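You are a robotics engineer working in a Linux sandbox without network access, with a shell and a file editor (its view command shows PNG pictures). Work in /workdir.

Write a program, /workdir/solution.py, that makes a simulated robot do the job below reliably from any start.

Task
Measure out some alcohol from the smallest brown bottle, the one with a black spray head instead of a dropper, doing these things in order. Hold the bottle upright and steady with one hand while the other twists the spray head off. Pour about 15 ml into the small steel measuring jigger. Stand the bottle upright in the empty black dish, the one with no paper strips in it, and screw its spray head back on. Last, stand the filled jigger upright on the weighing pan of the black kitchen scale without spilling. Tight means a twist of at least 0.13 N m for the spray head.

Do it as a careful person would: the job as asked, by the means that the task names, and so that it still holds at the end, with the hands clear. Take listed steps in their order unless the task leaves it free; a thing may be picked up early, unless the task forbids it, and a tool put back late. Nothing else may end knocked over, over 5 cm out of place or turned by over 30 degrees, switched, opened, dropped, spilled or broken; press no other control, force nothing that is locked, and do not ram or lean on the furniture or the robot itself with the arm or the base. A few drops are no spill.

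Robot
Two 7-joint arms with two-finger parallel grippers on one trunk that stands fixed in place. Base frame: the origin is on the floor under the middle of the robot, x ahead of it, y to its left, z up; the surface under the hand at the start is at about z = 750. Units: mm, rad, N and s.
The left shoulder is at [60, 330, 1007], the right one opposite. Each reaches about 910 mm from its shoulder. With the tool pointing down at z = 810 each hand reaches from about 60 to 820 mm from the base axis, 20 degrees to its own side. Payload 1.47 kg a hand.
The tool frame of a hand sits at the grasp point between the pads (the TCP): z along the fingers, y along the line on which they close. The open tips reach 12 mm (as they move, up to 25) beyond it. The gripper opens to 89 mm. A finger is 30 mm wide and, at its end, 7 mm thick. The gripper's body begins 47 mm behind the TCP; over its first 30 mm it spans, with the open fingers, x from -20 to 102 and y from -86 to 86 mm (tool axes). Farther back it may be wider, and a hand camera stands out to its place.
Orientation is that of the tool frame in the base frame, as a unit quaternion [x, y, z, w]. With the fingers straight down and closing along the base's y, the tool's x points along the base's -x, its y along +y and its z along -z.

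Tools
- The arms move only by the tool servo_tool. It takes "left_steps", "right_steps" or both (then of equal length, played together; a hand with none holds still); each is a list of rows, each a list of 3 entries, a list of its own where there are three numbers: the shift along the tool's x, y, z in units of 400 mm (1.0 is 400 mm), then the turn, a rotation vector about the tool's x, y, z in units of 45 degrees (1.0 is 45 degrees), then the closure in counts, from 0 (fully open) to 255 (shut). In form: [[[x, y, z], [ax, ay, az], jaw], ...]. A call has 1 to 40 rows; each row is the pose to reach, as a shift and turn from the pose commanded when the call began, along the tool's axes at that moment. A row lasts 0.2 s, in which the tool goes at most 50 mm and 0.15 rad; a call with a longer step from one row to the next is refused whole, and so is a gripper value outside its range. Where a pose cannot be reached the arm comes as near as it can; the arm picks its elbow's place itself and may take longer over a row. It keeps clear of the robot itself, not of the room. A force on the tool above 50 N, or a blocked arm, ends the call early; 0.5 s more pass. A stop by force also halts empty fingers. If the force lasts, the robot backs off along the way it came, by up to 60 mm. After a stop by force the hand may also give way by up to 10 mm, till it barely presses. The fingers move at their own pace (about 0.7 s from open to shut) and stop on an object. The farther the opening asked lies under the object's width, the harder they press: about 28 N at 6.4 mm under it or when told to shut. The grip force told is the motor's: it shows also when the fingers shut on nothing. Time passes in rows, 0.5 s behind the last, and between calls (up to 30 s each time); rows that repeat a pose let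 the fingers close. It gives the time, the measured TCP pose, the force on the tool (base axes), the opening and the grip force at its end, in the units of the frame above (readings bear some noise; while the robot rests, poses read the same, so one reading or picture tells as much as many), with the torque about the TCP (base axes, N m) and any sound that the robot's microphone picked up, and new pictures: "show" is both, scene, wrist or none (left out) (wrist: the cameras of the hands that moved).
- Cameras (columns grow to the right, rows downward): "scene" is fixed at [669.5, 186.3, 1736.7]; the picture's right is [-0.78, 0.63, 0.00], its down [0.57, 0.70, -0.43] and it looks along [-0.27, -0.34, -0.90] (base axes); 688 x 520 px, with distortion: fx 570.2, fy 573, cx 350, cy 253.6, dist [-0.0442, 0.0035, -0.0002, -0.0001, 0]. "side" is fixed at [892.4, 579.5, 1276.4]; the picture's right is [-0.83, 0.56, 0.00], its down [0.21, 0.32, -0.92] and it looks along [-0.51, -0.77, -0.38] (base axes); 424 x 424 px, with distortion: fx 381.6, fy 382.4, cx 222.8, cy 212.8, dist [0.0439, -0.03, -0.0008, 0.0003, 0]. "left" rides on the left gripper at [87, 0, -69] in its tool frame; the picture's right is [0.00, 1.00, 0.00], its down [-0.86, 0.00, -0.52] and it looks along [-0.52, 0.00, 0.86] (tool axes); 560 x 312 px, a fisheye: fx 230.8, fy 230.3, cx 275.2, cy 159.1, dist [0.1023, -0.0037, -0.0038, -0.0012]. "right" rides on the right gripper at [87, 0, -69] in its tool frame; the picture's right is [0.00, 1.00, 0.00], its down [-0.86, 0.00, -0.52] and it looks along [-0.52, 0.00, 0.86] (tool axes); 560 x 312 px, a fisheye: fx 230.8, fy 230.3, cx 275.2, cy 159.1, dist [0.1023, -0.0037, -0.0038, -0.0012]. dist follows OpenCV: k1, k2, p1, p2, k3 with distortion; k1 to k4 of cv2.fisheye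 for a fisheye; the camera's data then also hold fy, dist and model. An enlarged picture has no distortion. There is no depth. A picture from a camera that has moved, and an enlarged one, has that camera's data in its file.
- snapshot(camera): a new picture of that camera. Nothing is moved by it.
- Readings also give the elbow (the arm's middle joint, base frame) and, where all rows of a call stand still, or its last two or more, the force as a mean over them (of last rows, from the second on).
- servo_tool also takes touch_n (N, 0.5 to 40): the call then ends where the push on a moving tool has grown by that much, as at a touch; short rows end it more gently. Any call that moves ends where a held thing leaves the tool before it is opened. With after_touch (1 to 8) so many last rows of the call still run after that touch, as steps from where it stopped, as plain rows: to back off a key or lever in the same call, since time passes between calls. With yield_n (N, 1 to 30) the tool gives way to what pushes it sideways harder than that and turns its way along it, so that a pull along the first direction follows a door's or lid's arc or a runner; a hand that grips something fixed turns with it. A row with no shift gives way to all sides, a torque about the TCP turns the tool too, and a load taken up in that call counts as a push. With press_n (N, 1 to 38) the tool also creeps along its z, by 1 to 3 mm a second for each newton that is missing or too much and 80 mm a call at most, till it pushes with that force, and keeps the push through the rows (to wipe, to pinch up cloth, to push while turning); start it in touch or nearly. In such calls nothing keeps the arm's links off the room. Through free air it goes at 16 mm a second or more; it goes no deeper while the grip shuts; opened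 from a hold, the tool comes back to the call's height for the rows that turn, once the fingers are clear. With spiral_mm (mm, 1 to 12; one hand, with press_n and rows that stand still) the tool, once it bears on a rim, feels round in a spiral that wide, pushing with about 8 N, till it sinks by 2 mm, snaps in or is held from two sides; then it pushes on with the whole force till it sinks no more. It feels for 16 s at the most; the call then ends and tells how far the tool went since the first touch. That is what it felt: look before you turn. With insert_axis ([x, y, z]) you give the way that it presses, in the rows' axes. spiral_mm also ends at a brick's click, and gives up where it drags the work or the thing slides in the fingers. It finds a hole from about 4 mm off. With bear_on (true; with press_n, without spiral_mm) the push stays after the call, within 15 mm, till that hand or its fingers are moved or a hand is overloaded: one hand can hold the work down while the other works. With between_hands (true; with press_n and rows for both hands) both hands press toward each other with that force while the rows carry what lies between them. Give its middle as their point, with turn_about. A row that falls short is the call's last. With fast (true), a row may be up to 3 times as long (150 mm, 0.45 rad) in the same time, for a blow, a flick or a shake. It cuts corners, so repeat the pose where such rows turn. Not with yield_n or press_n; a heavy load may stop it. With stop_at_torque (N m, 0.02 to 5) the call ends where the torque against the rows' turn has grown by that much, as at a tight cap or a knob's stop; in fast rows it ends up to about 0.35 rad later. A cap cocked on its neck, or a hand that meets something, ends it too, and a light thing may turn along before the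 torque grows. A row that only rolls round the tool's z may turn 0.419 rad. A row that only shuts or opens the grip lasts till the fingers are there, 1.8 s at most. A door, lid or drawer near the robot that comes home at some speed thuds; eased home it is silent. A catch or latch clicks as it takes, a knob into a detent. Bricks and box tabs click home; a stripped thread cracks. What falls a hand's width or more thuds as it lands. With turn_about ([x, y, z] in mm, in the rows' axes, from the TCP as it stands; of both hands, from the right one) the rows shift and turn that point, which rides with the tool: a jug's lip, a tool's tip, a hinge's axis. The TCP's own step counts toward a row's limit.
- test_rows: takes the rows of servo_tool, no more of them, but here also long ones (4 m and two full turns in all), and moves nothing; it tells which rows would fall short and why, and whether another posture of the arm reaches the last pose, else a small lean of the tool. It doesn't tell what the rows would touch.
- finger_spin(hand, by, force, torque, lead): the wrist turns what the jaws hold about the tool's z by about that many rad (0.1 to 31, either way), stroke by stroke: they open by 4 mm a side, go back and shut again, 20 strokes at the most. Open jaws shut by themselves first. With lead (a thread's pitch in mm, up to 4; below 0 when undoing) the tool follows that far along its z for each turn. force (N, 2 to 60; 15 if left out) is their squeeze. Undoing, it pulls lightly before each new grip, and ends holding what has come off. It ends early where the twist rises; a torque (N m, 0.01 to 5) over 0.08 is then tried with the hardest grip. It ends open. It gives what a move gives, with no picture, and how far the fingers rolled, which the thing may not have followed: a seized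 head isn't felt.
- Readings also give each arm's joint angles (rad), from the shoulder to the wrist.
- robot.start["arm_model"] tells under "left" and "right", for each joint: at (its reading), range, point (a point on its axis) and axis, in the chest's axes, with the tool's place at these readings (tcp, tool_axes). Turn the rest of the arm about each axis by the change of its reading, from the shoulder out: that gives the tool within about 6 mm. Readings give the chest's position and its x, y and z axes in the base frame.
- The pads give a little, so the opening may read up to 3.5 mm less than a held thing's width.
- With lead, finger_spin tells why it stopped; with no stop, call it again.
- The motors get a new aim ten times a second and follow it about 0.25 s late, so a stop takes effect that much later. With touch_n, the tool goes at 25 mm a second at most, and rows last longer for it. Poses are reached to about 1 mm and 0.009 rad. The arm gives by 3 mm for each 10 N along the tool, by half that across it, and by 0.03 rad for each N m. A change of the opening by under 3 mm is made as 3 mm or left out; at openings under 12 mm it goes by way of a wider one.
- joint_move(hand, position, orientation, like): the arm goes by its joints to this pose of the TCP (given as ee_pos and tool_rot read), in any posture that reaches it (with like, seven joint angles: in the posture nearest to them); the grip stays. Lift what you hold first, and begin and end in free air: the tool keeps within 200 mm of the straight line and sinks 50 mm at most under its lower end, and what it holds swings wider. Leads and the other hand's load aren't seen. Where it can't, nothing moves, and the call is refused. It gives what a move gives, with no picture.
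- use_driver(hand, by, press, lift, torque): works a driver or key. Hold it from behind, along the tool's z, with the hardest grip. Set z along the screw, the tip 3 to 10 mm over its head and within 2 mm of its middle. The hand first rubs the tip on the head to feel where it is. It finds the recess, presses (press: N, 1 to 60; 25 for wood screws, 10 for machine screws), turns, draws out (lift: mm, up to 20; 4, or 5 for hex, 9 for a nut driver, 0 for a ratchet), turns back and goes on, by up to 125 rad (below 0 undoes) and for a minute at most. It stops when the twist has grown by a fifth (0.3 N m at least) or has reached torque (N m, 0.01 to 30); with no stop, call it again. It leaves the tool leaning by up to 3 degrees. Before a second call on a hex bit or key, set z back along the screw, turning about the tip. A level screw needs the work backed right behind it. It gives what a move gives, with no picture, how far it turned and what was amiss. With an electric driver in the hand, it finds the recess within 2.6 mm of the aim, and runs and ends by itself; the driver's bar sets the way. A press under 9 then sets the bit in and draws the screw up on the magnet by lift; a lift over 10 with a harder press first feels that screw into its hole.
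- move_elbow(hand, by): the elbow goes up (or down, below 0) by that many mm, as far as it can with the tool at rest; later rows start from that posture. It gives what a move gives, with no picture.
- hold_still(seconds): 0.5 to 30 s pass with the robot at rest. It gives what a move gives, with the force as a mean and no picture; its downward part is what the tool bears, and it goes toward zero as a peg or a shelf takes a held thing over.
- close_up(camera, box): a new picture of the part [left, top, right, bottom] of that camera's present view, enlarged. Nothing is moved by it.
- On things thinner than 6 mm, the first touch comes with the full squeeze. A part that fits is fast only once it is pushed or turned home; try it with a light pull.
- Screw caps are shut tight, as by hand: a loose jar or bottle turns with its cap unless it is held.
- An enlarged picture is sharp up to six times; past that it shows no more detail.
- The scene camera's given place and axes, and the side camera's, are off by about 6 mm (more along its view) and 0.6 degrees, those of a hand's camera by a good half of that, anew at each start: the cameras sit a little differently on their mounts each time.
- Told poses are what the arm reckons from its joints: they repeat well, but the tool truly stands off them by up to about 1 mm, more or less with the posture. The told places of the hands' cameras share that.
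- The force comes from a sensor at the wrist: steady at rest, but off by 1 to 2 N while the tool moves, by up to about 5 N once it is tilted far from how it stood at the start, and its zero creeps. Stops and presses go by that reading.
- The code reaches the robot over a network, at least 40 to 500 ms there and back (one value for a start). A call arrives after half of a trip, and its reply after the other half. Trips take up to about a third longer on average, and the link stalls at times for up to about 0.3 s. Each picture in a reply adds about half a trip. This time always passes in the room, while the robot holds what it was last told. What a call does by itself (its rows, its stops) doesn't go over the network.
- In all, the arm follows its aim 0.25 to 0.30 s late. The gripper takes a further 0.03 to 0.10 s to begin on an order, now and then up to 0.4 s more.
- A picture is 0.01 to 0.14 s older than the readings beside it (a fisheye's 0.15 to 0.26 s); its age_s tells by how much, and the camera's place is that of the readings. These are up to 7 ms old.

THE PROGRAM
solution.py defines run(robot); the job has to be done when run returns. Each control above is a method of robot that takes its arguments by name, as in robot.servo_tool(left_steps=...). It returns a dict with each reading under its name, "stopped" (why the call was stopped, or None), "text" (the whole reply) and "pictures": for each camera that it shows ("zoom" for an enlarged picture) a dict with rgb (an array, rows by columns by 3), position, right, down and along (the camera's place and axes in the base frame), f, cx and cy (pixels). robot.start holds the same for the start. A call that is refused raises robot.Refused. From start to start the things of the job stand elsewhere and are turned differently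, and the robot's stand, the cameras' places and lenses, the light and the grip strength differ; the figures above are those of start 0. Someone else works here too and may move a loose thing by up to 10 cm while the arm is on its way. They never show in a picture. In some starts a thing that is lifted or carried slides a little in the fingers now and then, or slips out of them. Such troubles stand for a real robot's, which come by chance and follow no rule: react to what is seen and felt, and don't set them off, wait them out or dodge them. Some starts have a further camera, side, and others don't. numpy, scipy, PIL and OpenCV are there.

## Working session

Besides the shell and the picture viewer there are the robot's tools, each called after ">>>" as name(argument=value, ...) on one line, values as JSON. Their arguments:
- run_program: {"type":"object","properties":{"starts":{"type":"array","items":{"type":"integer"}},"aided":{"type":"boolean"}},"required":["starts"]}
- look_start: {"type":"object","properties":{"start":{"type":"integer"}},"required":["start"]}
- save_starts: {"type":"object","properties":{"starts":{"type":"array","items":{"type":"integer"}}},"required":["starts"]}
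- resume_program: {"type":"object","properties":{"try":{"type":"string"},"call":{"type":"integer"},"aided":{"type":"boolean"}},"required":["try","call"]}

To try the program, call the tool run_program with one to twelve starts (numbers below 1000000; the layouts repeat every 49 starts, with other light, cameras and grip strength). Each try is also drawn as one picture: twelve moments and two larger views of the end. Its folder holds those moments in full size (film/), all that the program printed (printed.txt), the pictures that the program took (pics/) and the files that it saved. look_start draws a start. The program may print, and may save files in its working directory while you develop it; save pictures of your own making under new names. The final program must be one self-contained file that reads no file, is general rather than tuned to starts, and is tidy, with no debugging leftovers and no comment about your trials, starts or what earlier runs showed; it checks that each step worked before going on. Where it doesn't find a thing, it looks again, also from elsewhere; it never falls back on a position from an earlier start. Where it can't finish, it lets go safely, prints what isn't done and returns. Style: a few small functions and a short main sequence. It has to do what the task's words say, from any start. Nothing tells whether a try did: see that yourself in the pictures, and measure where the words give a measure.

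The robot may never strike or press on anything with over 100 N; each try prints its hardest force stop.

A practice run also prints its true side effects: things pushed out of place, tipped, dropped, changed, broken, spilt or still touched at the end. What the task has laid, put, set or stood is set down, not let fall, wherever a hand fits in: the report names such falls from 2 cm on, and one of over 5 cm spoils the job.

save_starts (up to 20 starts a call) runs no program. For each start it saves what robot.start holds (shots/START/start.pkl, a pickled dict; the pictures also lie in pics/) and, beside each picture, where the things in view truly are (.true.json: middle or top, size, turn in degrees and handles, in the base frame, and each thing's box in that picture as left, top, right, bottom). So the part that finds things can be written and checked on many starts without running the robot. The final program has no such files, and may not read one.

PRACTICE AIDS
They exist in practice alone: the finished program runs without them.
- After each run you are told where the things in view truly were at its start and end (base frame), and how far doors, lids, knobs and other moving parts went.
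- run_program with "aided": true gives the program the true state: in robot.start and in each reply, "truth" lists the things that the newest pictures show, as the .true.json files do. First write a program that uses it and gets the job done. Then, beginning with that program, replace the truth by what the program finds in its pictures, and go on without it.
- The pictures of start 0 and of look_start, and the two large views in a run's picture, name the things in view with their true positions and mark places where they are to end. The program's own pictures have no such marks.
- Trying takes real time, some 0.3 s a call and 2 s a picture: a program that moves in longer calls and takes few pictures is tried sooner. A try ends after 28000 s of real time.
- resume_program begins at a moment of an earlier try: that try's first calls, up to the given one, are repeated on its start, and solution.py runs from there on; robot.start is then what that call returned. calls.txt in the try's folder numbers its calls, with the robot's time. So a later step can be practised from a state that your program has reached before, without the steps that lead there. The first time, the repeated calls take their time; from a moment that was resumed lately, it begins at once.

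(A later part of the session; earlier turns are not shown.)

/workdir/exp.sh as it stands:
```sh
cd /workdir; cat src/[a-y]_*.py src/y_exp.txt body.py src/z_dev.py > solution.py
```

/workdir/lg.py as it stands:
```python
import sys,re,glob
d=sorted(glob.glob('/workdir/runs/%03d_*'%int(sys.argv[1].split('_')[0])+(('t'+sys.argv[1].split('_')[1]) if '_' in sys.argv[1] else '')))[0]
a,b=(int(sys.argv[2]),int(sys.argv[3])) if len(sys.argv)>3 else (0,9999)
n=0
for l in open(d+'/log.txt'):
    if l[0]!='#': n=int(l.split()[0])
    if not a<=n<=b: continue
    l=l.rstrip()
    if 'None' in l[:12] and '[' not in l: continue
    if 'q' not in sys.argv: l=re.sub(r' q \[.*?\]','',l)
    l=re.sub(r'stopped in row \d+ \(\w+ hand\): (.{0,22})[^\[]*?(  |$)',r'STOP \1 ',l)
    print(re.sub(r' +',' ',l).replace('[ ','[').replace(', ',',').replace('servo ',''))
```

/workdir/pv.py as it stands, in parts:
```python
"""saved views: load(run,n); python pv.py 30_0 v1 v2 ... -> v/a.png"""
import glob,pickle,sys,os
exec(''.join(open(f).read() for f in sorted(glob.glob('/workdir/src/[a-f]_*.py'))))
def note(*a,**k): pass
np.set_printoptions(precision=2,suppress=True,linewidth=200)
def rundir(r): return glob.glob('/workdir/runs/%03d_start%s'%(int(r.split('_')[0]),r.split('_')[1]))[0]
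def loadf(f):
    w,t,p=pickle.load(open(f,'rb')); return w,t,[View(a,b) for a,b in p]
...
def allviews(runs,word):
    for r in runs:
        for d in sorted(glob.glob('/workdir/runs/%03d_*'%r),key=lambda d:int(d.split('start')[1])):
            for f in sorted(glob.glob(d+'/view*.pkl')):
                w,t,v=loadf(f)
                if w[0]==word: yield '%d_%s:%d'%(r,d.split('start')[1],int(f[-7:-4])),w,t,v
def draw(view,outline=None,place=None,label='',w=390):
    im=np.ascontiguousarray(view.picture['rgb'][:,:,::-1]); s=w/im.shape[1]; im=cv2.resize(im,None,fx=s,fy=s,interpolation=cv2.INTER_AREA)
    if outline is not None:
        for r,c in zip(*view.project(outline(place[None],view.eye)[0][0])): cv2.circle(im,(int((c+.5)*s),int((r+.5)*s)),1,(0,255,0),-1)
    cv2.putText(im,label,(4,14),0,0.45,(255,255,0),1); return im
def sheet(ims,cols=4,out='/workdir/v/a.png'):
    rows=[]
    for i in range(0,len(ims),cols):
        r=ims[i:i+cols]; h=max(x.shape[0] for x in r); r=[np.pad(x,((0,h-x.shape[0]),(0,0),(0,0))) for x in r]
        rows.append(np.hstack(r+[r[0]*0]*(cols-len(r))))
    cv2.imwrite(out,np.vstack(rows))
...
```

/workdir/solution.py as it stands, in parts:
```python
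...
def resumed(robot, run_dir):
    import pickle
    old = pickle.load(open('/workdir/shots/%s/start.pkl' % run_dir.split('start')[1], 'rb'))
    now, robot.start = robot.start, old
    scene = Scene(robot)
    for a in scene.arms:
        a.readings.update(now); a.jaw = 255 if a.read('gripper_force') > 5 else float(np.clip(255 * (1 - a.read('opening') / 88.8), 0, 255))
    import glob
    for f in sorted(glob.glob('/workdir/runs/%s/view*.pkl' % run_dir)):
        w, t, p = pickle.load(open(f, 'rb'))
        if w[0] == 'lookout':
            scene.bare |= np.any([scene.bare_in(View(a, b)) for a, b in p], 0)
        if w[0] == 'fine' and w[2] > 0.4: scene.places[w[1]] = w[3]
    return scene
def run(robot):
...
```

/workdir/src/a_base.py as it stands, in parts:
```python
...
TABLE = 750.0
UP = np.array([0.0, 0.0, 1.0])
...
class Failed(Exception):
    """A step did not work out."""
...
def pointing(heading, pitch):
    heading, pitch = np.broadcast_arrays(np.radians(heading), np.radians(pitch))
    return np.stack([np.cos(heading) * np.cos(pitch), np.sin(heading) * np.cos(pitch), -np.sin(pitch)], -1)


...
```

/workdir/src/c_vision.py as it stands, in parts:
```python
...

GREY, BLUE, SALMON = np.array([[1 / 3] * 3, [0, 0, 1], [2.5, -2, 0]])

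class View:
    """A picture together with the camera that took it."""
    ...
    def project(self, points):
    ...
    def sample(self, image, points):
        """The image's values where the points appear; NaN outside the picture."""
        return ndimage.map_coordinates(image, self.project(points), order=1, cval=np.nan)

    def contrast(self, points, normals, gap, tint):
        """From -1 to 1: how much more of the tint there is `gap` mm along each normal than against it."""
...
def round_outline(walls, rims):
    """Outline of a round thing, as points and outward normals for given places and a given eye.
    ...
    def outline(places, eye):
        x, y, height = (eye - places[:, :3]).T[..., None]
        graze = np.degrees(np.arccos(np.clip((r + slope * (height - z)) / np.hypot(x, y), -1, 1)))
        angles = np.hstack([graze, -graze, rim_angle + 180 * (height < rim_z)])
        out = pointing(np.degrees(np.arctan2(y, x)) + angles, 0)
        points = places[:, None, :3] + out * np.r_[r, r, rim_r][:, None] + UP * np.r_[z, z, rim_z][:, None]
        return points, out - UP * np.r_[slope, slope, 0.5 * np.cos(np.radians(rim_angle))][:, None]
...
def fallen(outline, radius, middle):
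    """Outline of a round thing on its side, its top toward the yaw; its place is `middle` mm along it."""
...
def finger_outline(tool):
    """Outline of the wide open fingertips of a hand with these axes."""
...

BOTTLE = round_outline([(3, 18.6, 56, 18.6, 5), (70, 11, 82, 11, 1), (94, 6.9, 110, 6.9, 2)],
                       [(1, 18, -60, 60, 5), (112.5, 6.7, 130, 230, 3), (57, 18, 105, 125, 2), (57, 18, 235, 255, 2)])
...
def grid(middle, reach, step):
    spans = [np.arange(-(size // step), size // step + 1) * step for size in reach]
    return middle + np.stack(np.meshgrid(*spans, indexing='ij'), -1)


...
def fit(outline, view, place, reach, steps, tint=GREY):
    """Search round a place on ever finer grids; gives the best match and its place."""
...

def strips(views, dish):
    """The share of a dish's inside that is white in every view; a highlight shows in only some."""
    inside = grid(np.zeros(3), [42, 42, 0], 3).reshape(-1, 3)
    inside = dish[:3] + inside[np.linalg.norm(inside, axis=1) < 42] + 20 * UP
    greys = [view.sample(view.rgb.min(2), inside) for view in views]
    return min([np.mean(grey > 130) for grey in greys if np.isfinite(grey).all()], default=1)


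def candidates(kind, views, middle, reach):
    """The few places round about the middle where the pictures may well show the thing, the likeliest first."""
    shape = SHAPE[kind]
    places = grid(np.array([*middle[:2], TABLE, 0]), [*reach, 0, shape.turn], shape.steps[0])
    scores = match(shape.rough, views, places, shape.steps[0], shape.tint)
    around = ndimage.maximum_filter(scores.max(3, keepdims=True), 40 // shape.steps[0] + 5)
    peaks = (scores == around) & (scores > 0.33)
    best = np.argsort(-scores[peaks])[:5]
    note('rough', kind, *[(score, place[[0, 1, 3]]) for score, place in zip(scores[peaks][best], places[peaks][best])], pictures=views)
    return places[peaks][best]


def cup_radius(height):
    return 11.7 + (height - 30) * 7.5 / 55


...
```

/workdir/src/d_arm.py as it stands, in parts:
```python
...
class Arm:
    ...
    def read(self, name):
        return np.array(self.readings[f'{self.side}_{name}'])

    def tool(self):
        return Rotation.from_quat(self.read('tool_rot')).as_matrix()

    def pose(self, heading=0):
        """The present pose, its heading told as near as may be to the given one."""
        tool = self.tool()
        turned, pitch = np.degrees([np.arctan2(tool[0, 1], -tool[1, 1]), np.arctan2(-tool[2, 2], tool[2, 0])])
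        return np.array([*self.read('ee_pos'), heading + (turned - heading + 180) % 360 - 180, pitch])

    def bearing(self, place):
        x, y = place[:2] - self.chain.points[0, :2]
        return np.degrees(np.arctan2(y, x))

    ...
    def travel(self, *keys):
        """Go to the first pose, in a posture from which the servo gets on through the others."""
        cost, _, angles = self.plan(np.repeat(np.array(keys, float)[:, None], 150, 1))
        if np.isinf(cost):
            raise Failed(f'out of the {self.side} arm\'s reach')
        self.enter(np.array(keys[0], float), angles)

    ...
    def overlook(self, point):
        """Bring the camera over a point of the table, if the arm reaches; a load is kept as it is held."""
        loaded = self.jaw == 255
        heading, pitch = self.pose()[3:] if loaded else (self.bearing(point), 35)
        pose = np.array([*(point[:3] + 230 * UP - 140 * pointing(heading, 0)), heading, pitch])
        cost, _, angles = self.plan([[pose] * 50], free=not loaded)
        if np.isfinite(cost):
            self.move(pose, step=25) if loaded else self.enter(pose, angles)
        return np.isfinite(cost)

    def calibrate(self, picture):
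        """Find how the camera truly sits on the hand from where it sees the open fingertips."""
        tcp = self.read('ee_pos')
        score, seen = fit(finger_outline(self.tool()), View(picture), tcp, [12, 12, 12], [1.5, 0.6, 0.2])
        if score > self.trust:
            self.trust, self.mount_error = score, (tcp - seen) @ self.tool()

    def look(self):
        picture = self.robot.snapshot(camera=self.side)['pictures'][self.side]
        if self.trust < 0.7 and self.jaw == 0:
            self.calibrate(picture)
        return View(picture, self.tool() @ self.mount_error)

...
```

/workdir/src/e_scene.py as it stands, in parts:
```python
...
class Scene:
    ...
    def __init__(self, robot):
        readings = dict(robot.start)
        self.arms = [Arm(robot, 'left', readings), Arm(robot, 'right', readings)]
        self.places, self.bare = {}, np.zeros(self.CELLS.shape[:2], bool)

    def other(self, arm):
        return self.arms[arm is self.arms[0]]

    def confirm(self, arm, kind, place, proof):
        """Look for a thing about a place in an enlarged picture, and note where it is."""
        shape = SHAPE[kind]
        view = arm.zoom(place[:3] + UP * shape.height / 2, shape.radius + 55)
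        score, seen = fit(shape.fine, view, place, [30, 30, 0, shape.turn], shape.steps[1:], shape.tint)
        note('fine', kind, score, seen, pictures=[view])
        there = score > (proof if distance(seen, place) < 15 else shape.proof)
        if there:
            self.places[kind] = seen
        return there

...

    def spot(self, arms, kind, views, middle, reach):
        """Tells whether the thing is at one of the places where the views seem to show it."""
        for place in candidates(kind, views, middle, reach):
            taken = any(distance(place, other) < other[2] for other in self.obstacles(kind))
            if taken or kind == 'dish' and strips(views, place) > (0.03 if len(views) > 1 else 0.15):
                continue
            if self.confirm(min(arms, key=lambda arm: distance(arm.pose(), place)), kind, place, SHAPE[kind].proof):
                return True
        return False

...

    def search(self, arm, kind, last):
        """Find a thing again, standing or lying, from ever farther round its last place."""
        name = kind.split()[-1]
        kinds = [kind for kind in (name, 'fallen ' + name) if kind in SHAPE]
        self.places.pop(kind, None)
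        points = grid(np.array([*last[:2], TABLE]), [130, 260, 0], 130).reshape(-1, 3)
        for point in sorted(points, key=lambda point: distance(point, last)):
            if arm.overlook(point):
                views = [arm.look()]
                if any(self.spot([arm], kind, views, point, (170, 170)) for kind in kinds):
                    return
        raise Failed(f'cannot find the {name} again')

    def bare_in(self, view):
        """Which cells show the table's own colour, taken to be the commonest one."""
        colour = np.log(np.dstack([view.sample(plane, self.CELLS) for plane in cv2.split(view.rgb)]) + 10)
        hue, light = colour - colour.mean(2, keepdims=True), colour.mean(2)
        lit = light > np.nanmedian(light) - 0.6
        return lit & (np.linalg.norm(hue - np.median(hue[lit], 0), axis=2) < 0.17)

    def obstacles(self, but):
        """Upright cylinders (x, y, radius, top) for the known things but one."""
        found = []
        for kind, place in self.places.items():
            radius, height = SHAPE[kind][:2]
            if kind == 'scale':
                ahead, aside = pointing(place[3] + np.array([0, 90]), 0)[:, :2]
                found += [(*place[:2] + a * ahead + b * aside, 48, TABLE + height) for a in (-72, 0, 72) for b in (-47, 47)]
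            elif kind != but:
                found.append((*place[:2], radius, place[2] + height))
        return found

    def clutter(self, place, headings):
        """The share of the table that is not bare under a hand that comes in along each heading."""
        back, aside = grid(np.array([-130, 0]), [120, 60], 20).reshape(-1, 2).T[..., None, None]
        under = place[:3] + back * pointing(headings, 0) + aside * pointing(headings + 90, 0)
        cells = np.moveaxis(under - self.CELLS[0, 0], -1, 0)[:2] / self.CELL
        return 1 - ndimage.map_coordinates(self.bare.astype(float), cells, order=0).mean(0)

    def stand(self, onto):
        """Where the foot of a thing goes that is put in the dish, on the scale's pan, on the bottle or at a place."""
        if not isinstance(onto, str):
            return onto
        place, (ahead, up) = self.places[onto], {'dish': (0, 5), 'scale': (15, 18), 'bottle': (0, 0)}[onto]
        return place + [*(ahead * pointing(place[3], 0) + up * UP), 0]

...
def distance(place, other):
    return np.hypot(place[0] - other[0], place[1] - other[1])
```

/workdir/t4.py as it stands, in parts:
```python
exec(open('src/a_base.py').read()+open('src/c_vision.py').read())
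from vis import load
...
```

>>> run_program(starts=[7,9,11,13], aided=true)

```text
start 7: the program ran to its end; ended at 135 s after 70 calls; force stops 0; side effects: spray tipped; jigger tipped; picture: runs/033_start7/film.png
truly, at the start (base frame, mm): spray bottle middle [725.0, -94.0, 790.0], turned -50.0 degrees; jigger middle [746.0, -11.0, 793.0], turned 56.0 degrees; empty dish middle [406.0, -218.0, 765.0], turned -76.0 degrees; kitchen scale pan top [388.0, 180.0, 768.0], turned -90.0 degrees; kitchen scale middle [370.0, 180.0, 759.0], turned -90.0 degrees; kitchen scale tare button middle [284.0, 125.0, 769.0], slid to -0.0 (shut 0.0, open 2.0); record card middle [598.0, 164.0, 751.0], turned -88.0 degrees
truly, at the end (base frame, mm): spray bottle middle [610.0, -169.0, 768.0], turned -111.0 degrees; jigger middle [506.0, -48.0, 770.0], turned 110.0 degrees; empty dish middle [406.0, -218.0, 765.0], turned -76.0 degrees; kitchen scale pan top [388.0, 180.0, 768.0], turned -90.0 degrees; used glove middle [591.0, 448.0, 764.0]; scent menu middle [620.0, 447.0, 751.0], turned -88.0 degrees; metal sheet middle [629.0, -438.0, 751.0], turned -93.0 degrees; ink pad middle [560.0, 725.0, 758.0], turned -90.0 degrees; metal sheet middle [633.0, 374.0, 750.0], turned -89.0 degrees; paper straw middle [611.0, 329.0, 756.0], turned 177.0 degrees
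truly, parts that move: kitchen scale tare button slides from 0 (shut) to 2 (open) mm: -0 at the start, -0 to -0 on the way, -0 at the end; spray button slides from 0 (shut) to 4 (open) mm: -0 at the start, -0 to -0 on the way, -0 at the end

start 9: the program ran to its end; ended at 138 s after 69 calls; force stops 0; side effects: spray tipped; jigger tipped; picture: runs/033_start9/film.png
truly, at the start (base frame, mm): spray bottle middle [725.0, -144.0, 790.0], turned -50.0 degrees; jigger middle [706.0, 121.0, 793.0], turned 142.0 degrees; empty dish middle [321.0, -231.0, 765.0], turned 114.0 degrees; kitchen scale pan top [388.0, 130.0, 768.0], turned -90.0 degrees; kitchen scale middle [370.0, 130.0, 759.0], turned -90.0 degrees; kitchen scale tare button middle [284.0, 75.0, 769.0], slid to -0.0 (shut 0.0, open 2.0); record card middle [598.0, 114.0, 751.0], turned -88.0 degrees; paper straw middle [611.0, 279.0, 756.0], turned 177.0 degrees
truly, at the end (base frame, mm): spray bottle middle [350.0, -72.0, 768.0], turned -140.0 degrees; jigger middle [517.0, -61.0, 770.0], turned 88.0 degrees; empty dish middle [321.0, -231.0, 765.0], turned 114.0 degrees; kitchen scale pan top [388.0, 130.0, 768.0], turned -90.0 degrees; ink pad middle [560.0, 675.0, 758.0], turned -90.0 degrees; used glove middle [591.0, 398.0, 764.0]; metal sheet middle [629.0, -488.0, 751.0], turned -93.0 degrees; rubber stamp middle [495.0, 785.0, 789.0], turned -90.0 degrees; scent menu middle [620.0, 397.0, 751.0], turned -88.0 degrees; candle jar middle [689.0, -401.0, 798.0], turned -20.0 degrees
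truly, parts that move: kitchen scale tare button slides from 0 (shut) to 2 (open) mm: -0 at the start, -0 to -0 on the way, -0 at the end; spray button slides from 0 (shut) to 4 (open) mm: -0 at the start, -0 to -0 on the way, -0 at the end

start 11: the program ran to its end; ended at 120 s after 69 calls; force stops 0; side effects: spray tipped; jigger tipped; picture: runs/033_start11/film.png
truly, at the start (base frame, mm): spray bottle middle [725.0, -94.0, 790.0], turned -50.0 degrees; jigger middle [723.0, 147.0, 793.0], turned -90.0 degrees; empty dish middle [279.0, -245.0, 765.0], turned 168.0 degrees; kitchen scale pan top [388.0, 180.0, 768.0], turned -90.0 degrees; kitchen scale middle [370.0, 180.0, 759.0], turned -90.0 degrees; kitchen scale tare button middle [284.0, 125.0, 769.0], slid to -0.0 (shut 0.0, open 2.0); record card middle [598.0, 164.0, 751.0], turned -88.0 degrees; paper straw middle [611.0, 329.0, 756.0], turned 177.0 degrees; instruction card middle [635.0, 313.0, 752.0], turned -90.0 degrees; spray button middle [725.0, -94.0, 854.0], slid to -0.0 (shut 0.0, open 4.0); scent menu middle [640.0, 320.0, 751.0], turned -91.0 degrees; spray head middle [725.0, -94.0, 801.0], turned -50.0 degrees; metal sheet middle [633.0, 374.0, 750.0], turned -89.0 degrees; candle jar middle [689.0, -351.0, 798.0], turned -20.0 degrees; paper straw middle [695.0, 66.0, 754.0], turned -92.0 degrees; used glove middle [591.0, 448.0, 764.0]
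truly, at the end (base frame, mm): spray bottle middle [326.0, -61.0, 768.0], turned 38.0 degrees; jigger middle [506.0, -50.0, 769.0], turned -86.0 degrees; empty dish middle [279.0, -245.0, 765.0], turned 168.0 degrees; kitchen scale pan top [388.0, 180.0, 768.0], turned -90.0 degrees; used glove middle [591.0, 448.0, 764.0]; scent menu middle [620.0, 447.0, 751.0], turned -88.0 degrees; ink pad middle [560.0, 725.0, 758.0], turned -90.0 degrees; metal sheet middle [629.0, -438.0, 751.0], turned -93.0 degrees; metal sheet middle [633.0, 374.0, 750.0], turned -89.0 degrees; paper straw middle [611.0, 329.0, 756.0], turned 177.0 degrees
truly, parts that move: kitchen scale tare button slides from 0 (shut) to 2 (open) mm: -0 at the start, -0 to -0 on the way, -0 at the end; spray button slides from 0 (shut) to 4 (open) mm: -0 at the start, -0 to -0 on the way, -0 at the end

start 13: the program ran to its end; ended at 131 s after 70 calls; force stops 0; side effects: spray tipped; jigger tipped; picture: runs/033_start13/film.png
truly, at the start (base frame, mm): spray bottle middle [725.0, -144.0, 790.0], turned -50.0 degrees; jigger middle [720.0, 130.0, 793.0], turned -117.0 degrees; empty dish middle [318.0, -256.0, 765.0], turned -110.0 degrees; kitchen scale pan top [388.0, 130.0, 768.0], turned -90.0 degrees; kitchen scale middle [370.0, 130.0, 759.0], turned -90.0 degrees; kitchen scale tare button middle [284.0, 75.0, 769.0], slid to -0.0 (shut 0.0, open 2.0); record card middle [598.0, 114.0, 751.0], turned -88.0 degrees
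truly, at the end (base frame, mm): spray bottle middle [348.0, -91.0, 768.0], turned -145.0 degrees; jigger middle [518.0, -50.0, 770.0], turned 88.0 degrees; empty dish middle [318.0, -256.0, 765.0], turned -110.0 degrees; kitchen scale pan top [388.0, 130.0, 768.0], turned -90.0 degrees; ink pad middle [560.0, 675.0, 758.0], turned -90.0 degrees; used glove middle [591.0, 398.0, 764.0]; metal sheet middle [629.0, -488.0, 751.0], turned -93.0 degrees; rubber stamp middle [495.0, 785.0, 789.0], turned -90.0 degrees; scent menu middle [620.0, 397.0, 751.0], turned -88.0 degrees; candle jar middle [689.0, -401.0, 798.0], turned -20.0 degrees
truly, parts that move: kitchen scale tare button slides from 0 (shut) to 2 (open) mm: -0 at the start, -0 to -0 on the way, -0 at the end; spray button slides from 0 (shut) to 4 (open) mm: -0 at the start, -0 to -0 on the way, -0 at the end
```

```bash
cd /workdir && cat > t10.py <<'E'
from pv import *
ims=[]
D=[x for x in allviews([33],'laid') if x[1][1]=='fallen jigger']
for n,w,t,v in D:
    p=w[2].copy(); p[:2]=np.array(t['jigger'][:2])-6.5*pointing(p[3],0)[:2]
    ims.append(draw(v[1],None,p,n+' %d'%p[3],w=260))
sheet(ims,6)
E
python t10.py; python lg.py 33_7 | grep -B3 -A3 STOP | cut -c1-150
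```

```text
# bring fallen jigger 0.14 [516.5 -44.1 930.3 19.6 120. ] | true [746,-11,875,0,55]
27 50.7 l [516.9 -44.9 931.6 19.8 120.2] F [0.2 0. -0.5] Tz -0.01 w 30.5 jigger[521,-43,905,90,110]
28 53.7 l [501.2 -48.5 801.3 19.3 120.1] F [0.1 -0.1 -0.4] Tz -0.01 w 30.5 jigger[506,-47,775,90,109]
29 57.3 l [502.1 -49.3 778.9 19.8 120. ] F [-0.3 0.2 0.5] Tz -0.01 w 30.5 STOP the force on the tool jigger[506,-48,753,90,110]
30 58.8 l [502.1 -49.3 778.9 19.8 120. ] F [-0.1 -0.1 0.1] Tz -0.01 w 56.0 jigger[506,-48,746,90,110]
31 61.0 l [501.9 -49.2 979.1 19.7 120. ] F [0. -0.3 0. ] Tz -0.03 w 56.0
32 62.5 l [502.4 -49.2 978.9 19.7 120. ] F [0. -0.3 0.1] Tz -0.02 w 88.8
--
# bring fallen bottle 0.05 [619.1 -173.7 932.7 -21.9 105. ] | true [724,-93,874,1,-50]
42 88.8 r [619.5 -172.7 932.5 -21.9 105. ] F [-0.2 0. -1.9] Tz -0.01 w 36.8 bottle[618,-172,904,90,-112] head[628,-176,913,90,-112]
43 91.8 r [611.1 -171.7 801.1 -21.9 105. ] F [0. 0. -1.6] Tz 0.0 w 36.8 bottle[609,-171,773,90,-112] head[620,-175,782,90,-112]
44 95.2 r [611.3 -171. 777.7 -21.9 105. ] F [0.1 0.2 -0.4] Tz 0.0 w 36.8 STOP the force on the tool bottle[609,-170,749,90,-112] head[620,-174,758,90,
45 96.6 r [611.2 -171. 777.7 -21.9 105. ] F [0.1 0. -0.4] Tz 0.0 w 56.0 bottle[610,-169,745,91,-111] head[620,-173,754,91,-111]
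46 98.7 r [612.1 -171.1 978.3 -21.9 105.4] F [0.1 0.1 -0.7] Tz 0.0 w 56.0
47 100.3 r [612.1 -170.7 978.1 -21.9 105.4] F [0. -0.3 -0.7] Tz -0.01 w 88.8
```

View /workdir/v/a.png

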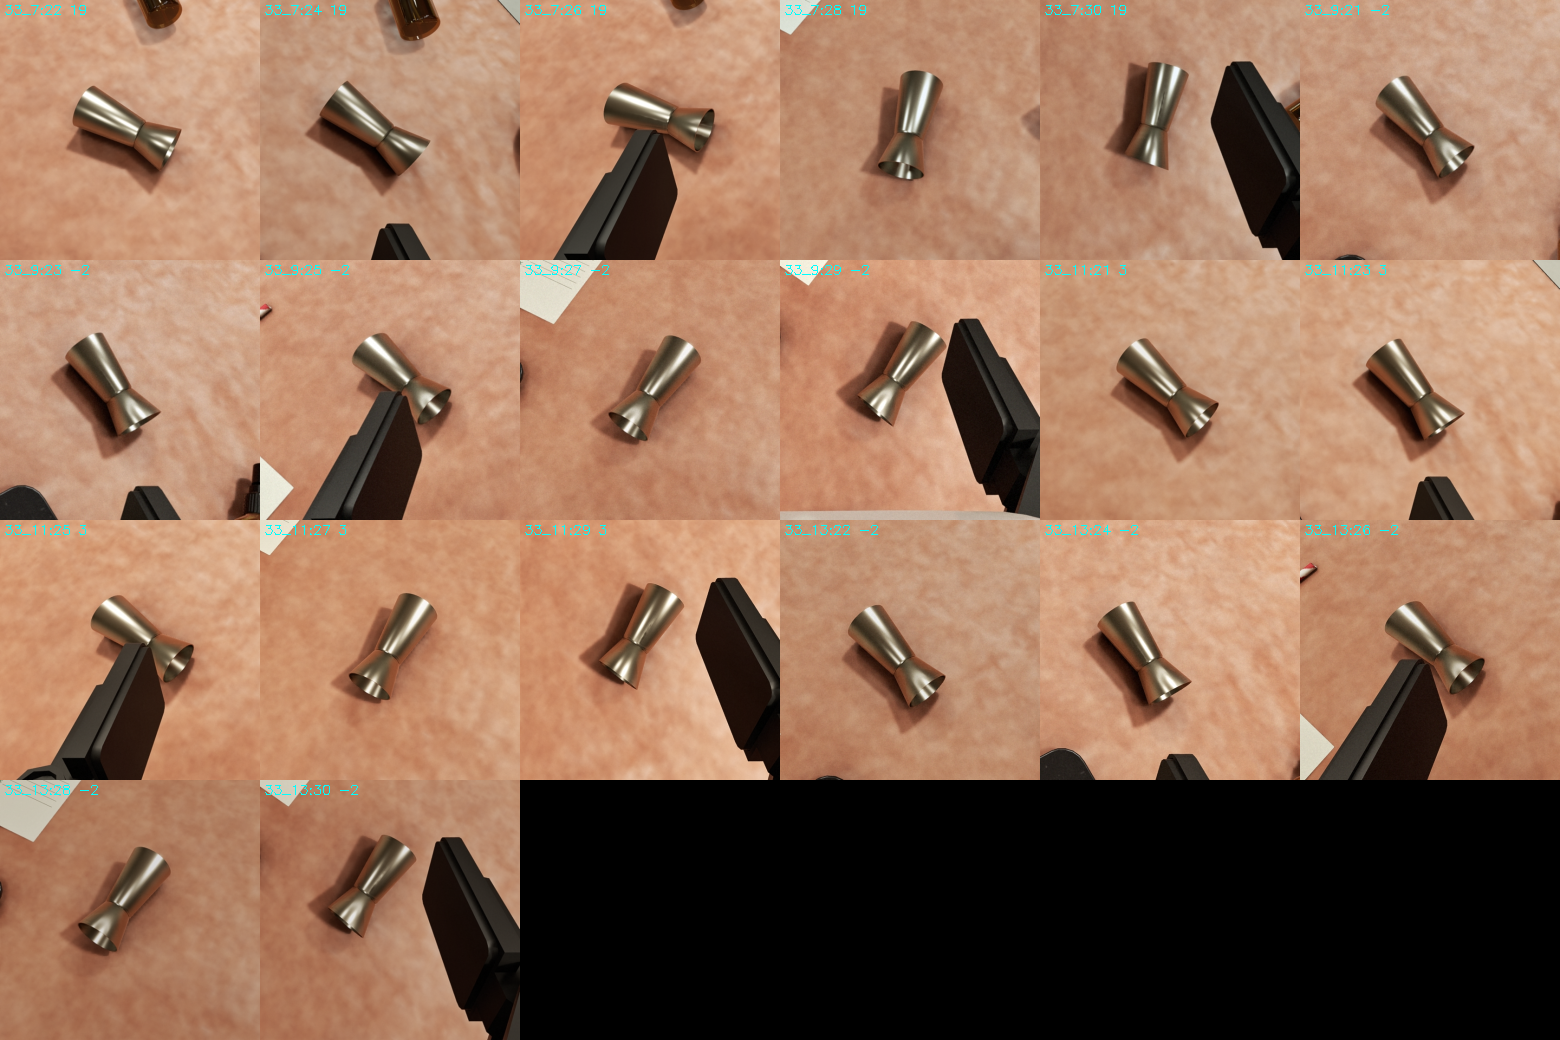

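```bash
cd /workdir && cat > t10.py <<'E'
from pv import *
D=[]
for n,w,t,v in allviews([33],'laid'):
    if w[1]!='fallen jigger': continue
    p=w[2].copy(); p[:2]=np.array(t['jigger'][:2])+.5-6.5*pointing(p[3],0)[:2]
    D.append((n,p,v[0],v[1]))
for n,w,t,v in allviews([32],'fine'):
    if w[1]=='fallen jigger' and distance(w[3],t['jigger'])<20:
        p=np.array([593,-159,750,-74.]); p[:2]-=6.5*pointing(p[3],0)[:2]; D.append((n,p,None,v[0]))
def mk(k,waist=0,ends=40,n=(3,5)):
    return fallen(round_outline([(0,19.7*k,32,12.5*k,n[0]),(32,12.5*k,85,19.7*k,n[1])],[(0,19.7,-ends,ends,3),(85,19.7,180-ends,180+ends,3)]),19.7,36)
old=View.contrast
def test(name,o,tint,steps,unsigned=False):
    View.contrast=(lambda *a:np.abs(old(*a))) if unsigned else old
    R=[]
    for n,p,_,v in D:
        s,q=fit(o,v,p+[1,1,0,1],[12,12,0,15],steps,tint)
        f=p+[*(13*pointing(p[3],0)),180]
        s2,q2=fit(o,v,f,[12,12,0,15],steps,tint)
        R.append((s,s-s2,distance(q,p),abs(q[3]-p[3])))
    R=np.array(R); print(name,'score',np.percentile(R[:,0],[0,20,50]),'flip',np.percentile(R[:,1],[0,20,50]),'err',np.percentile(R[:,2],[50,80,100]),'yaw',np.percentile(R[:,3],[50,100]))
for k in (0.6,0.75,0.9):
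  for st in ((3,1.2),(3,2.5)):
    test(f'salmon {k} {st}',mk(k),SALMON,st)
test('salmon2 .7',mk(.7),np.array([5,-5,0]),(3,2))
for tn,t in (('grey',GREY),('blue',BLUE),('blue2',2*BLUE)):
  for st in ((2,0.8),(3,1.2)):
    test(f'unsigned {tn} {st}',mk(1,ends=60),t,st,True)
test('signed blue',mk(1),BLUE,(3,1.2))
test('signed red',mk(1),np.array([2,0,0]),(3,1.2))
test('signed red',mk(1),np.array([2.5,-1,0]),(3,1.2))
E
python t10.py
```

```text
salmon 0.6 (3, 1.2) score [0.32 0.37 0.39] flip [0.01 0.05 0.07] err [2.24 3.28 5.12] yaw [0.8 3.2]
salmon 0.6 (3, 2.5) score [0.41 0.52 0.55] flip [0.   0.05 0.06] err [2.24 3.13 4.61] yaw [1.5 4. ]
salmon 0.75 (3, 1.2) score [0.33 0.38 0.4 ] flip [-0.01  0.03  0.05] err [2.29 3.32 4.57] yaw [1.4 3.4]
salmon 0.75 (3, 2.5) score [0.45 0.51 0.59] flip [0.03 0.05 0.08] err [2.24 3.39 5.39] yaw [1. 2.]
salmon 0.9 (3, 1.2) score [0.22 0.25 0.28] flip [-0.07 -0.05 -0.03] err [3.44 6.14 9.54] yaw [ 3.8 10. ]
salmon 0.9 (3, 2.5) score [0.32 0.35 0.38] flip [-0.08 -0.06 -0.03] err [4.47 7.47 8.94] yaw [4. 7.]
salmon2 .7 score [0.63 0.67 0.74] flip [0.02 0.06 0.07] err [2.24 3.52 5.1 ] yaw [1. 3.]
unsigned grey (2, 0.8) score [0.27 0.42 0.53] flip [-0.02  0.12  0.2 ] err [ 2.06  3.81 14.48] yaw [0.2 7.8]
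unsigned grey (3, 1.2) score [0.33 0.46 0.57] flip [-0.    0.1   0.16] err [ 2.24  4.   11.8 ] yaw [0.8 2.2]
unsigned blue (2, 0.8) score [0.29 0.48 0.6 ] flip [-0.02  0.13  0.22] err [ 2.06  3.68 14.48] yaw [0.2 7.8]
unsigned blue (3, 1.2) score [0.35 0.5  0.62] flip [0.01 0.08 0.19] err [ 2.24  4.05 11.8 ] yaw [0.6 1.6]
unsigned blue2 (2, 0.8) score [0.43 0.69 0.82] flip [0.01 0.17 0.26] err [ 2.06  3.13 14.48] yaw [0.6 7. ]
unsigned blue2 (3, 1.2) score [0.54 0.72 0.85] flip [0.   0.13 0.19] err [ 2.12  3.35 14.67] yaw [0.4 6.4]
signed blue score [0.21 0.26 0.32] flip [-0.05 -0.02  0.03] err [14.85 19.88 22.58] yaw [ 3.2 10. ]
signed red score [0.35 0.38 0.42] flip [-0.11 -0.03  0.03] err [ 8.26 15.12 19.28] yaw [ 5.9 11.8]
signed red score [0.3  0.36 0.38] flip [-0.07 -0.02  0.02] err [ 5.34 11.74 16.6 ] yaw [ 3.9 11.8]
```

```bash
cd /workdir && python - <<'E'
s=open('t10.py').read()
s=s[:s.index("old=View.contrast")]+'''
def fit2(f,v,place,reach,steps):
    for step in steps:
        P=grid(place,reach,step).reshape(-1,4); m=f(v,P,0.8*step); sc=np.nanmean(m,1); place,reach=P[sc.argmax()],np.sign(reach)*2*step
    return sc.max(),place
def test(name,f,steps):
    R=[]
    for n,p,_,v in D:
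        s,q=fit2(f,v,p+[1,1,0,1],[12,12,0,15],steps)
        s2,q2=fit2(f,v,p+[*(13*pointing(p[3],0)),180],[12,12,0,15],steps)
        R.append((s,s-s2,distance(q,p),abs(q[3]-p[3])))
    R=np.array(R); print(name,'score',np.percentile(R[:,0],[0,20,50]),'flip',np.percentile(R[:,1],[0,20,50]),'err',np.percentile(R[:,2],[50,80,100]),'yaw',np.percentile(R[:,3],[50,100]))
    return R
band,edge=mk(.72),mk(1,ends=60)
S2=np.array([5,-5,0]); S1=np.array([4,-3.5,0])
for nm,S in (('s2',S2),('s1',S1)):
  for g in (None,2):
    R=test(f'both {nm} {g}',lambda v,P,gap:np.hstack([v.contrast(*band(P,v.eye),g or gap,S),np.abs(v.contrast(*edge(P,v.eye),gap,2*BLUE))]),(3,1.2))
print(R)
'''
open('t10.py','w').write(s)
E
python t10.py
```

```text
both s2 None score [0.51 0.63 0.68] flip [0.03 0.08 0.14] err [2.08 2.94 4.  ] yaw [0.3 1. ]
both s2 2 score [0.64 0.73 0.79] flip [0.06 0.11 0.15] err [2.2  3.28 4.  ] yaw [0.4 1.4]
both s1 None score [0.52 0.61 0.64] flip [0.03 0.11 0.15] err [2.01 2.94 4.  ] yaw [0.2 1. ]
both s1 2 score [0.64 0.71 0.76] flip [0.06 0.12 0.17] err [2.12 2.94 4.  ] yaw [0.2 1.4]
[[0.79 0.18 2.01 0.8 ]
 [0.73 0.16 0.45 0.2 ]
 [0.81 0.15 2.34 0.2 ]
 [0.75 0.11 2.34 1.  ]
 [0.8  0.17 1.02 1.  ]
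 [0.83 0.22 2.42 0.2 ]
 [0.74 0.17 2.83 0.2 ]
 [0.73 0.15 4.   0.2 ]
 [0.65 0.06 2.24 1.4 ]
 [0.84 0.17 1.02 0.2 ]
 [0.8  0.2  1.28 0.8 ]
 [0.7  0.18 0.89 0.2 ]
 [0.68 0.12 2.24 0.2 ]
 [0.65 0.06 0.89 1.4 ]
 [0.83 0.2  2.01 0.2 ]
 [0.83 0.19 3.35 1.  ]
 [0.73 0.18 3.35 0.4 ]
 [0.78 0.14 3.35 0.4 ]
 [0.64 0.06 0.82 0.8 ]
 [0.81 0.17 1.13 0.2 ]
 [0.76 0.19 1.41 0.2 ]
 [0.76 0.19 2.97 0.2 ]]
```

```bash
cd /workdir && python - <<'E'
s=open('src/c_vision.py').read()
s=s.replace("GREY, BLUE, SALMON = np.array([[1 / 3] * 3, [0, 0, 1], [2.5, -2, 0]])","GREY, BLUE, SALMON = np.array([[1 / 3] * 3, [0, 0, 1], [4, -3.5, 0]])")
a=s.index("BOTTLE = round_outline"); b=s.index("def strips")
s=s[:a]+'''def against(outline, tint=BLUE):
    """The pattern of a thing with this outline that has less of the tint than what lies round it."""
    return lambda view, places, gap: view.contrast(*outline(places, view.eye), gap, tint)


def fallen_jigger(view, places, gap):
    """The steel mirrors the table, but for a grey band on top; its very edge may be lighter or darker."""
    band, edge = (fallen(round_outline([(0, 19.7 * part, 32, 12.5 * part, 3), (32, 12.5 * part, 85, 19.7 * part, 5)],
                                       [(0, 19.7, -50, 50, 3), (85, 19.7, 130, 230, 3)]), 19.7, 36) for part in (0.72, 1))
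    return np.hstack([against(band, SALMON)(view, places, max(gap, 2)), abs(against(edge, 2 * BLUE)(view, places, gap))])


BOTTLE = round_outline([(3, 18.6, 56, 18.6, 5), (70, 11, 82, 11, 1), (94, 6.9, 110, 6.9, 2)],
                       [(1, 18, -60, 60, 5), (112.5, 6.7, 130, 230, 3), (57, 18, 105, 125, 2), (57, 18, 235, 255, 2)])
JIGGER = round_outline([(0, 19.7, 32, 12.5, 1), (32, 12.5, 70, 17.6, 1)], [(0, 19.7, -40, 40, 3), (85, 19.3, 0, 330, 12)])
HEAD = round_outline([(66, 10.7, 82, 10.7, 3), (94, 6.9, 112, 6.9, 3)], [(66, 10.7, -50, 50, 3), (112.5, 6.7, 140, 220, 2)])
DISH = round_outline([(5, 49, 30, 51.5, 1)], [(30, 51.5, 90, 270, 9), (2, 48, -50, 50, 5)])
NECK = against(round_outline([], [(80, 9, 105, 255, 21)]), GREY)
RIM = against(round_outline([], [(85, 19.0, -130, 130, 24)]))
# a thing's size, its pattern from afar and from near by, the steps of the search, how far the thing is turned
# either way before it looks the same, and the match that proves it
Shape = namedtuple('Shape', 'radius height rough fine steps turn proof')
SHAPE = {'bottle': Shape(19, 110, against(BOTTLE), against(BOTTLE), (4, 2, 0.8), 0, 0.4),
         'jigger': Shape(20, 85, against(JIGGER), RIM, (4, 1, 0.4), 0, 0.46),
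         'dish': Shape(52, 30, against(DISH), against(DISH), (6, 3, 1.2), 0, 0.4),
         'scale': Shape(140, 18, against(scale_outline), against(scale_outline), (12, 6, 2.4), 90, 0.4),
         'fallen bottle': Shape(70, 37, *[against(fallen(BOTTLE, 18.3, 40))] * 2, (6, 3, 1.2), 180, 0.45),
         'fallen jigger': Shape(52, 40, fallen_jigger, fallen_jigger, (6, 3, 1.2), 180, 0.6),
         'fallen head': Shape(40, 22, *[against(fallen(HEAD, 10, 85))] * 2, (4, 2, 0.8), 180, 0.45)}


def grid(middle, reach, step):
    spans = [np.arange(-(size // step), size // step + 1) * step for size in reach]
    return middle + np.stack(np.meshgrid(*spans, indexing='ij'), -1)


def match(pattern, views, places, step):
    """How well a thing with this pattern explains the pictures (1 at best), for each place of a grid."""
    scores = []
    for part in np.array_split(places.reshape(-1, places.shape[-1]), 1 + places.size // 40000):
        marks = [pattern(view, part, max(0.8 * step, 0.5)) for view in views]
        scores.append(np.nansum(marks, (0, 2)) / np.maximum(np.isfinite(marks).sum((0, 2)), marks[0].shape[1]))
    return np.concatenate(scores).reshape(places.shape[:-1])


def fit(pattern, view, place, reach, steps):
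    """Search round a place on ever finer grids; gives the best match and its place."""
    for step in steps:
        places = grid(place, reach, step).reshape(-1, len(place))
        scores = match(pattern, [view], places, step)
        place, reach = places[scores.argmax()], np.sign(reach) * 2 * step
    return scores.max(), place


'''+s[b:]
a=s.index("def candidates"); b=s.index("def cup_radius")
s=s[:a]+'''def candidates(kind, views, middle, reach):
    """Match, kind and place of the likeliest few places for a thing round about the middle."""
    shape = SHAPE[kind]
    places = grid(np.array([*middle[:2], TABLE, 0]), [*reach, 0, shape.turn], shape.steps[0])
    scores = match(shape.rough, views, places, shape.steps[0])
    around = ndimage.maximum_filter(scores.max(3, keepdims=True), 40 // shape.steps[0] + 5)
    peaks = (scores == around) & (scores > 0.75 * shape.proof)
    best = np.argsort(-scores[peaks])[:6]
    note('rough', kind, *[(score, place[[0, 1, 3]]) for score, place in zip(scores[peaks][best], places[peaks][best])], pictures=views)
    return [(scores[peaks][number] / shape.proof, kind, places[peaks][number]) for number in best]


'''+s[b:]
open('src/c_vision.py','w').write(s)

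s=open('src/d_arm.py').read()
s=s.replace("fit(finger_outline(self.tool()), View","fit(against(finger_outline(self.tool()), GREY), View")
s=s.replace("(self.bearing(point), 35)","(self.bearing(point), 48)").replace("pose = np.array([*(point[:3] + 230 * UP - 140 * pointing(heading, 0)), heading, pitch])","pose = np.array([*(point[:2] - 165 * pointing(heading, 0)[:2]), TABLE + 230, heading, pitch])")
open('src/d_arm.py','w').write(s)

s=open('src/e_scene.py').read()
s=s.replace("shape.steps[1:], shape.tint)","shape.steps[1:])")
s=s.replace("self.places, self.bare = {}, np.zeros(self.CELLS.shape[:2], bool)","self.places, (self.bare, self.foreign) = {}, np.zeros((2, *self.CELLS.shape[:2]))")
a=s.index("    def spot("); b=s.index("    def obstacles")
s=s[:a]+'''    def spot(self, arms, kinds, views, middle, reach):
        """Tells whether a thing of these kinds is at one of the places where the views seem to show it."""
        found = [candidate for kind in kinds for candidate in candidates(kind, views, middle, reach)]
        for _, kind, place in sorted(found, key=lambda candidate: -candidate[0]):
            taken = any(distance(place, other) < other[2] for other in self.obstacles(kind))
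            if taken or self.at(self.foreign, place[None, :3])[0] or kind == 'dish' and strips(views, place) > 0.03:
                continue
            if self.confirm(min(arms, key=lambda arm: distance(arm.pose(), place)), kind, place, SHAPE[kind].proof):
                return True
        return False

    def survey(self):
        """Find the things of the job, the bare parts of the table and those where other dark things stand."""
        missing, seen = ['scale', 'dish', 'bottle', 'jigger'], []
        for x, y, z, turn, pitch in self.LOOKOUTS:
            for arm in self.arms:
                arm.travel([x, y * arm.sign, z, turn * arm.sign, pitch])
            seen += [arm.look() for arm in self.arms]
            note('lookout', pictures=seen[-2:])
            missing = [kind for kind in missing if not self.spot(self.arms, [kind], seen[-2:], (600, 0), (400, 550))]
            if len(seen) > 2 and not missing:
                return self.chart(seen)
        raise Failed(f'cannot find the {missing[0]}')

    def chart(self, views):
        """Note which cells show the table's colour, taken to be the commonest, and which are dark in every view."""
        colour = np.log(np.array([[view.sample(plane, self.CELLS) for view in views]
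                                  for plane in np.arange(3)]) + 10)

    def search(self, arm, kind, last):
        """Find a thing again, standing or lying, at its last place or ever farther from it."""
        name = kind.split()[-1]
        self.places.pop(kind, None)
        for middle in last[:2] + np.array([(0, 0), (0, -130), (0, 130), (130, 0), (-130, 0), (0, -300), (0, 300)]):
            views = [arm.look() for aside in (-70, 70) if arm.overlook(middle + [0, aside])]
            if views and self.spot([arm], SHAPE.keys() & {name, 'fallen ' + name}, views, middle, (170, 170)):
                return
        raise Failed(f'cannot find the {name} again')

    def at(self, chart, points):
        return ndimage.map_coordinates(chart, np.moveaxis(points - self.CELLS[0, 0], -1, 0)[:2] / self.CELL, order=0)

'''+s[b:]
a=s.index("        colour = np.log(np.array([[view"); b=s.index("    def search(")
s=s[:a]+'''        colour = np.log([np.dstack([view.sample(plane, self.CELLS) for plane in cv2.split(view.rgb + 10)]) for view in views])
        hue, light = colour - colour.mean(3, keepdims=True), colour.mean(3)
        lit = light > np.nanmedian(light, (1, 2), keepdims=True) - 0.6
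        usual = np.array([np.median(hues[cells], 0) for hues, cells in zip(hue, lit)])[:, None, None]
        self.bare[:] = (lit & (np.linalg.norm(hue - usual, axis=3) < 0.17)).any(0)
        self.foreign[:] = np.isfinite(light).any(0) & ~lit.any(0)
        for kind, place in self.places.items():
            self.foreign[np.linalg.norm(self.CELLS - place[:3], axis=2) < SHAPE[kind].radius + 25] = 0

'''+s[b:]
s=s.replace('''        cells = np.moveaxis(under - self.CELLS[0, 0], -1, 0)[:2] / self.CELL
        return 1 - ndimage.map_coordinates(self.bare.astype(float), cells, order=0).mean(0)
''','''        return 1 - self.at(self.bare, under).mean(0)
''')
open('src/e_scene.py','w').write(s)
s=open('src/y_exp.txt').read()
s=s.replace("    import glob\n","    import glob\n    seen = []\n").replace("scene.bare |= np.any([scene.bare_in(View(a, b)) for a, b in p], 0)","seen += [View(a, b) for a, b in p]").replace("    return scene","    scene.chart(seen[:4])\n    return scene")
open('src/y_exp.txt','w').write(s)
s=open('pv.py').read()
s=s.replace("""    if outline is not None:
        for r,c in zip(*view.project(outline(place[None],view.eye)[0][0])): cv2.circle""","""    if outline is not None:
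        class Tap:
            eye=view.eye; pts=[]
            def contrast(self,p,*a): self.pts.append(p[0]); return np.zeros(p.shape[:2])
        outline(Tap(),place[None],1)
        for r,c in zip(*view.project(np.vstack(Tap.pts))): cv2.circle""")
open('pv.py','w').write(s)
E
cat > t11.py <<'E'
from pv import *
import time
def mkscene(run):
    sc=Scene.__new__(Scene); sc.places={}; sc.bare,sc.foreign=np.zeros((2,*sc.CELLS.shape[:2])); seen=[]
    for f in sorted(glob.glob(rundir(run)+'/view*.pkl')):
        w,t,v=loadf(f)
        if w[0]=='lookout': seen+=v
        if w[0]=='fine' and w[2]>0.4 and w[1] not in sc.places: sc.places[w[1]]=w[3]
    sc.chart(seen); return sc
if __name__=='__main__':
  ims=[]
  for run in ('33_7','33_9','33_11','33_13'):
    sc=mkscene(run); ims.append(cv2.resize(np.uint8(np.dstack([sc.bare*120,sc.bare*120,sc.foreign*255]))[::-1,::-1],None,fx=3,fy=3,interpolation=0))
    L=[x for x in allviews([33],'laid') if x[0].startswith(run+':') and x[1][1]=='fallen jigger']
    for i,j in ((0,1),(3,4)):
        vs=[L[i][3][0],L[j][3][0]]; t=L[i][2]; print(run,t['jigger'][:2],t['bottle'][:2])
        for kind in SHAPE:
            if kind in('dish','scale'): continue
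            t0=time.time(); c=candidates(kind,vs,(560,-80),(230,170))
            print('   ',kind,'%.0fs'%(time.time()-t0),*['%.2f%s(%d,%d,%d)'%(s*SHAPE[kind].proof,'F' if sc.at(sc.foreign,p[None,:3])[0] else '',p[0],p[1],p[3]) for s,k,p in c[:4]])
  sheet(ims)
E
python t11.py
```

```text
33_7 [506, -48] [610, -169]
    bottle 0s 0.35(772,-180,0) 0.31(376,-172,0)
    jigger 0s 0.44(432,-172,0) 0.44(732,88,0) 0.43F(732,-172,0) 0.37(664,-124,0)
    fallen bottle 7s 0.84(614,-170,-18) 0.63F(734,-212,-60) 0.62F(740,-152,-108) 0.55(416,-248,-156)
    fallen jigger 9s 0.77(512,-50,-162) 0.71(404,-248,12) 0.68(632,-176,162) 0.67(782,-182,156)
    fallen head 11s 0.81F(732,-200,-112) 0.74(596,-160,-12) 0.73(416,-172,-24) 0.71(648,-184,144)
33_7 [506, -48] [610, -169]
    bottle 0s 0.42(364,-184,0) 0.39(624,-168,0) 0.37(428,-184,0) 0.34(788,76,0)
    jigger 0s 0.45(384,-164,0) 0.44F(728,-188,0) 0.38(472,-208,0) 0.38(648,-176,0)
    fallen bottle 6s 0.76(608,-164,-18) 0.63F(752,-170,-12) 0.59(458,-236,-162) 0.43(368,-194,-102)
    fallen jigger 9s 0.81(512,-44,-162) 0.70(638,-176,156) 0.69(488,-248,-120) 0.67(758,-176,-174)
    fallen head 11s 0.77F(732,-216,112) 0.69(364,-176,-124) 0.64(608,-176,-28) 0.63(380,-248,128)
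33_9 [517, -61] [350, -72]
    bottle 0s 0.41(780,-224,0)
    jigger 0s 0.41(676,-152,0) 0.41(740,-196,0) 0.39(736,52,0) 0.35(364,-196,0)
    fallen bottle 6s 0.68(356,-74,-48) 0.59(746,-194,-108) 0.58F(740,-236,-90) 0.53(506,-38,-18)
    fallen jigger 9s 0.82(518,-62,0) 0.70(788,-224,150) 0.68(368,-86,138) 0.60(356,-218,-90)
    fallen head 11s 0.80F(740,-244,-112) 0.73(340,-188,176) 0.70(384,-112,-52) 0.62(516,-44,168)
33_9 [517, -61] [350, -72]
    bottle 0s 0.62(356,-76,0) 0.31(772,-224,0)
    jigger 0s 0.48(348,-76,0) 0.46F(732,-236,0) 0.44(384,-108,0) 0.36(452,-216,0)
    fallen bottle 5s 0.84(350,-74,-48) 0.69(458,-242,-150) 0.63F(752,-218,-12) 0.46(494,-56,6)
    fallen jigger 9s 0.78(512,-56,-6) 0.77(362,-86,126) 0.69(770,-224,174) 0.68(488,-248,-126)
    fallen head 11s 0.79(380,-104,-44) 0.78F(732,-240,-116) 0.76(352,-56,128) 0.61(540,-44,-12)
33_11 [506, -50] [326, -61]
    bottle 0s 0.39(768,-176,0) 0.31(704,-132,0)
    jigger 0s 0.42(668,-112,0) 0.41F(732,-164,0) 0.38(728,88,0)
    fallen bottle 6s 0.60(332,-62,-54) 0.60F(728,-164,60) 0.59F(734,-200,-66) 0.52(482,-26,-12)
    fallen jigger 9s 0.79(500,-50,0) 0.70F(788,-182,-48) 0.62(788,-236,54) 0.60(332,-74,126)
    fallen head 12s 0.81F(732,-192,-116) 0.67(508,-36,176) 0.61F(788,-176,148) 0.55(352,-104,-56)
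33_11 [506, -50] [326, -61]
    bottle 0s 0.73(332,-68,0) 0.34(788,72,0) 0.31(472,-48,0) 0.30F(760,-172,0)
    jigger 0s 0.51(336,-76,0) 0.41F(732,-196,0) 0.36(472,-212,0)
    fallen bottle 6s 0.66(452,-248,-144) 0.65F(752,-176,-6) 0.63(332,-74,-54) 0.47(482,-50,12)
    fallen jigger 8s 0.83(500,-50,6) 0.74(344,-86,126) 0.68F(752,-176,0) 0.65(494,-248,-120)
    fallen head 11s 0.76F(728,-200,-92) 0.75(340,-88,144) 0.64(528,-32,-8) 0.56(488,-36,-168)
33_13 [518, -50] [348, -91]
    bottle 0s 0.41(772,-224,0) 0.33(532,-28,0)
    jigger 0s 0.43(728,48,0) 0.41(728,-192,0) 0.38(664,-152,0) 0.36(352,-216,0)
    fallen bottle 5s 0.71(350,-86,-54) 0.63F(728,-248,-66) 0.59(734,-194,-108) 0.53(542,-32,180)
    fallen jigger 8s 0.83(512,-50,0) 0.69(782,-224,-48) 0.66(362,-104,132) 0.63F(722,-248,-66)
    fallen head 10s 0.79F(728,-240,-116) 0.70(332,-208,-180) 0.64(376,-112,124) 0.63(788,-228,140)
33_13 [518, -50] [348, -91]
    bottle 0s 0.65(344,-84,0) 0.55(372,-140,0) 0.35(768,-228,0)
    jigger 0s 0.48(340,-92,0) 0.41F(732,-236,0) 0.37(472,-212,0) 0.35(664,-196,0)
    fallen bottle 6s 0.90(350,-92,-54) 0.65(452,-248,-144) 0.64(752,-224,-12) 0.45(494,-50,6)
    fallen jigger 8s 0.83(512,-50,0) 0.80(356,-110,120) 0.70(752,-224,-6) 0.64(494,-248,-126)
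    fallen head 11s 0.75F(732,-244,-112) 0.74(372,-128,-52) 0.64(348,-76,124) 0.59(540,-36,-8)
```

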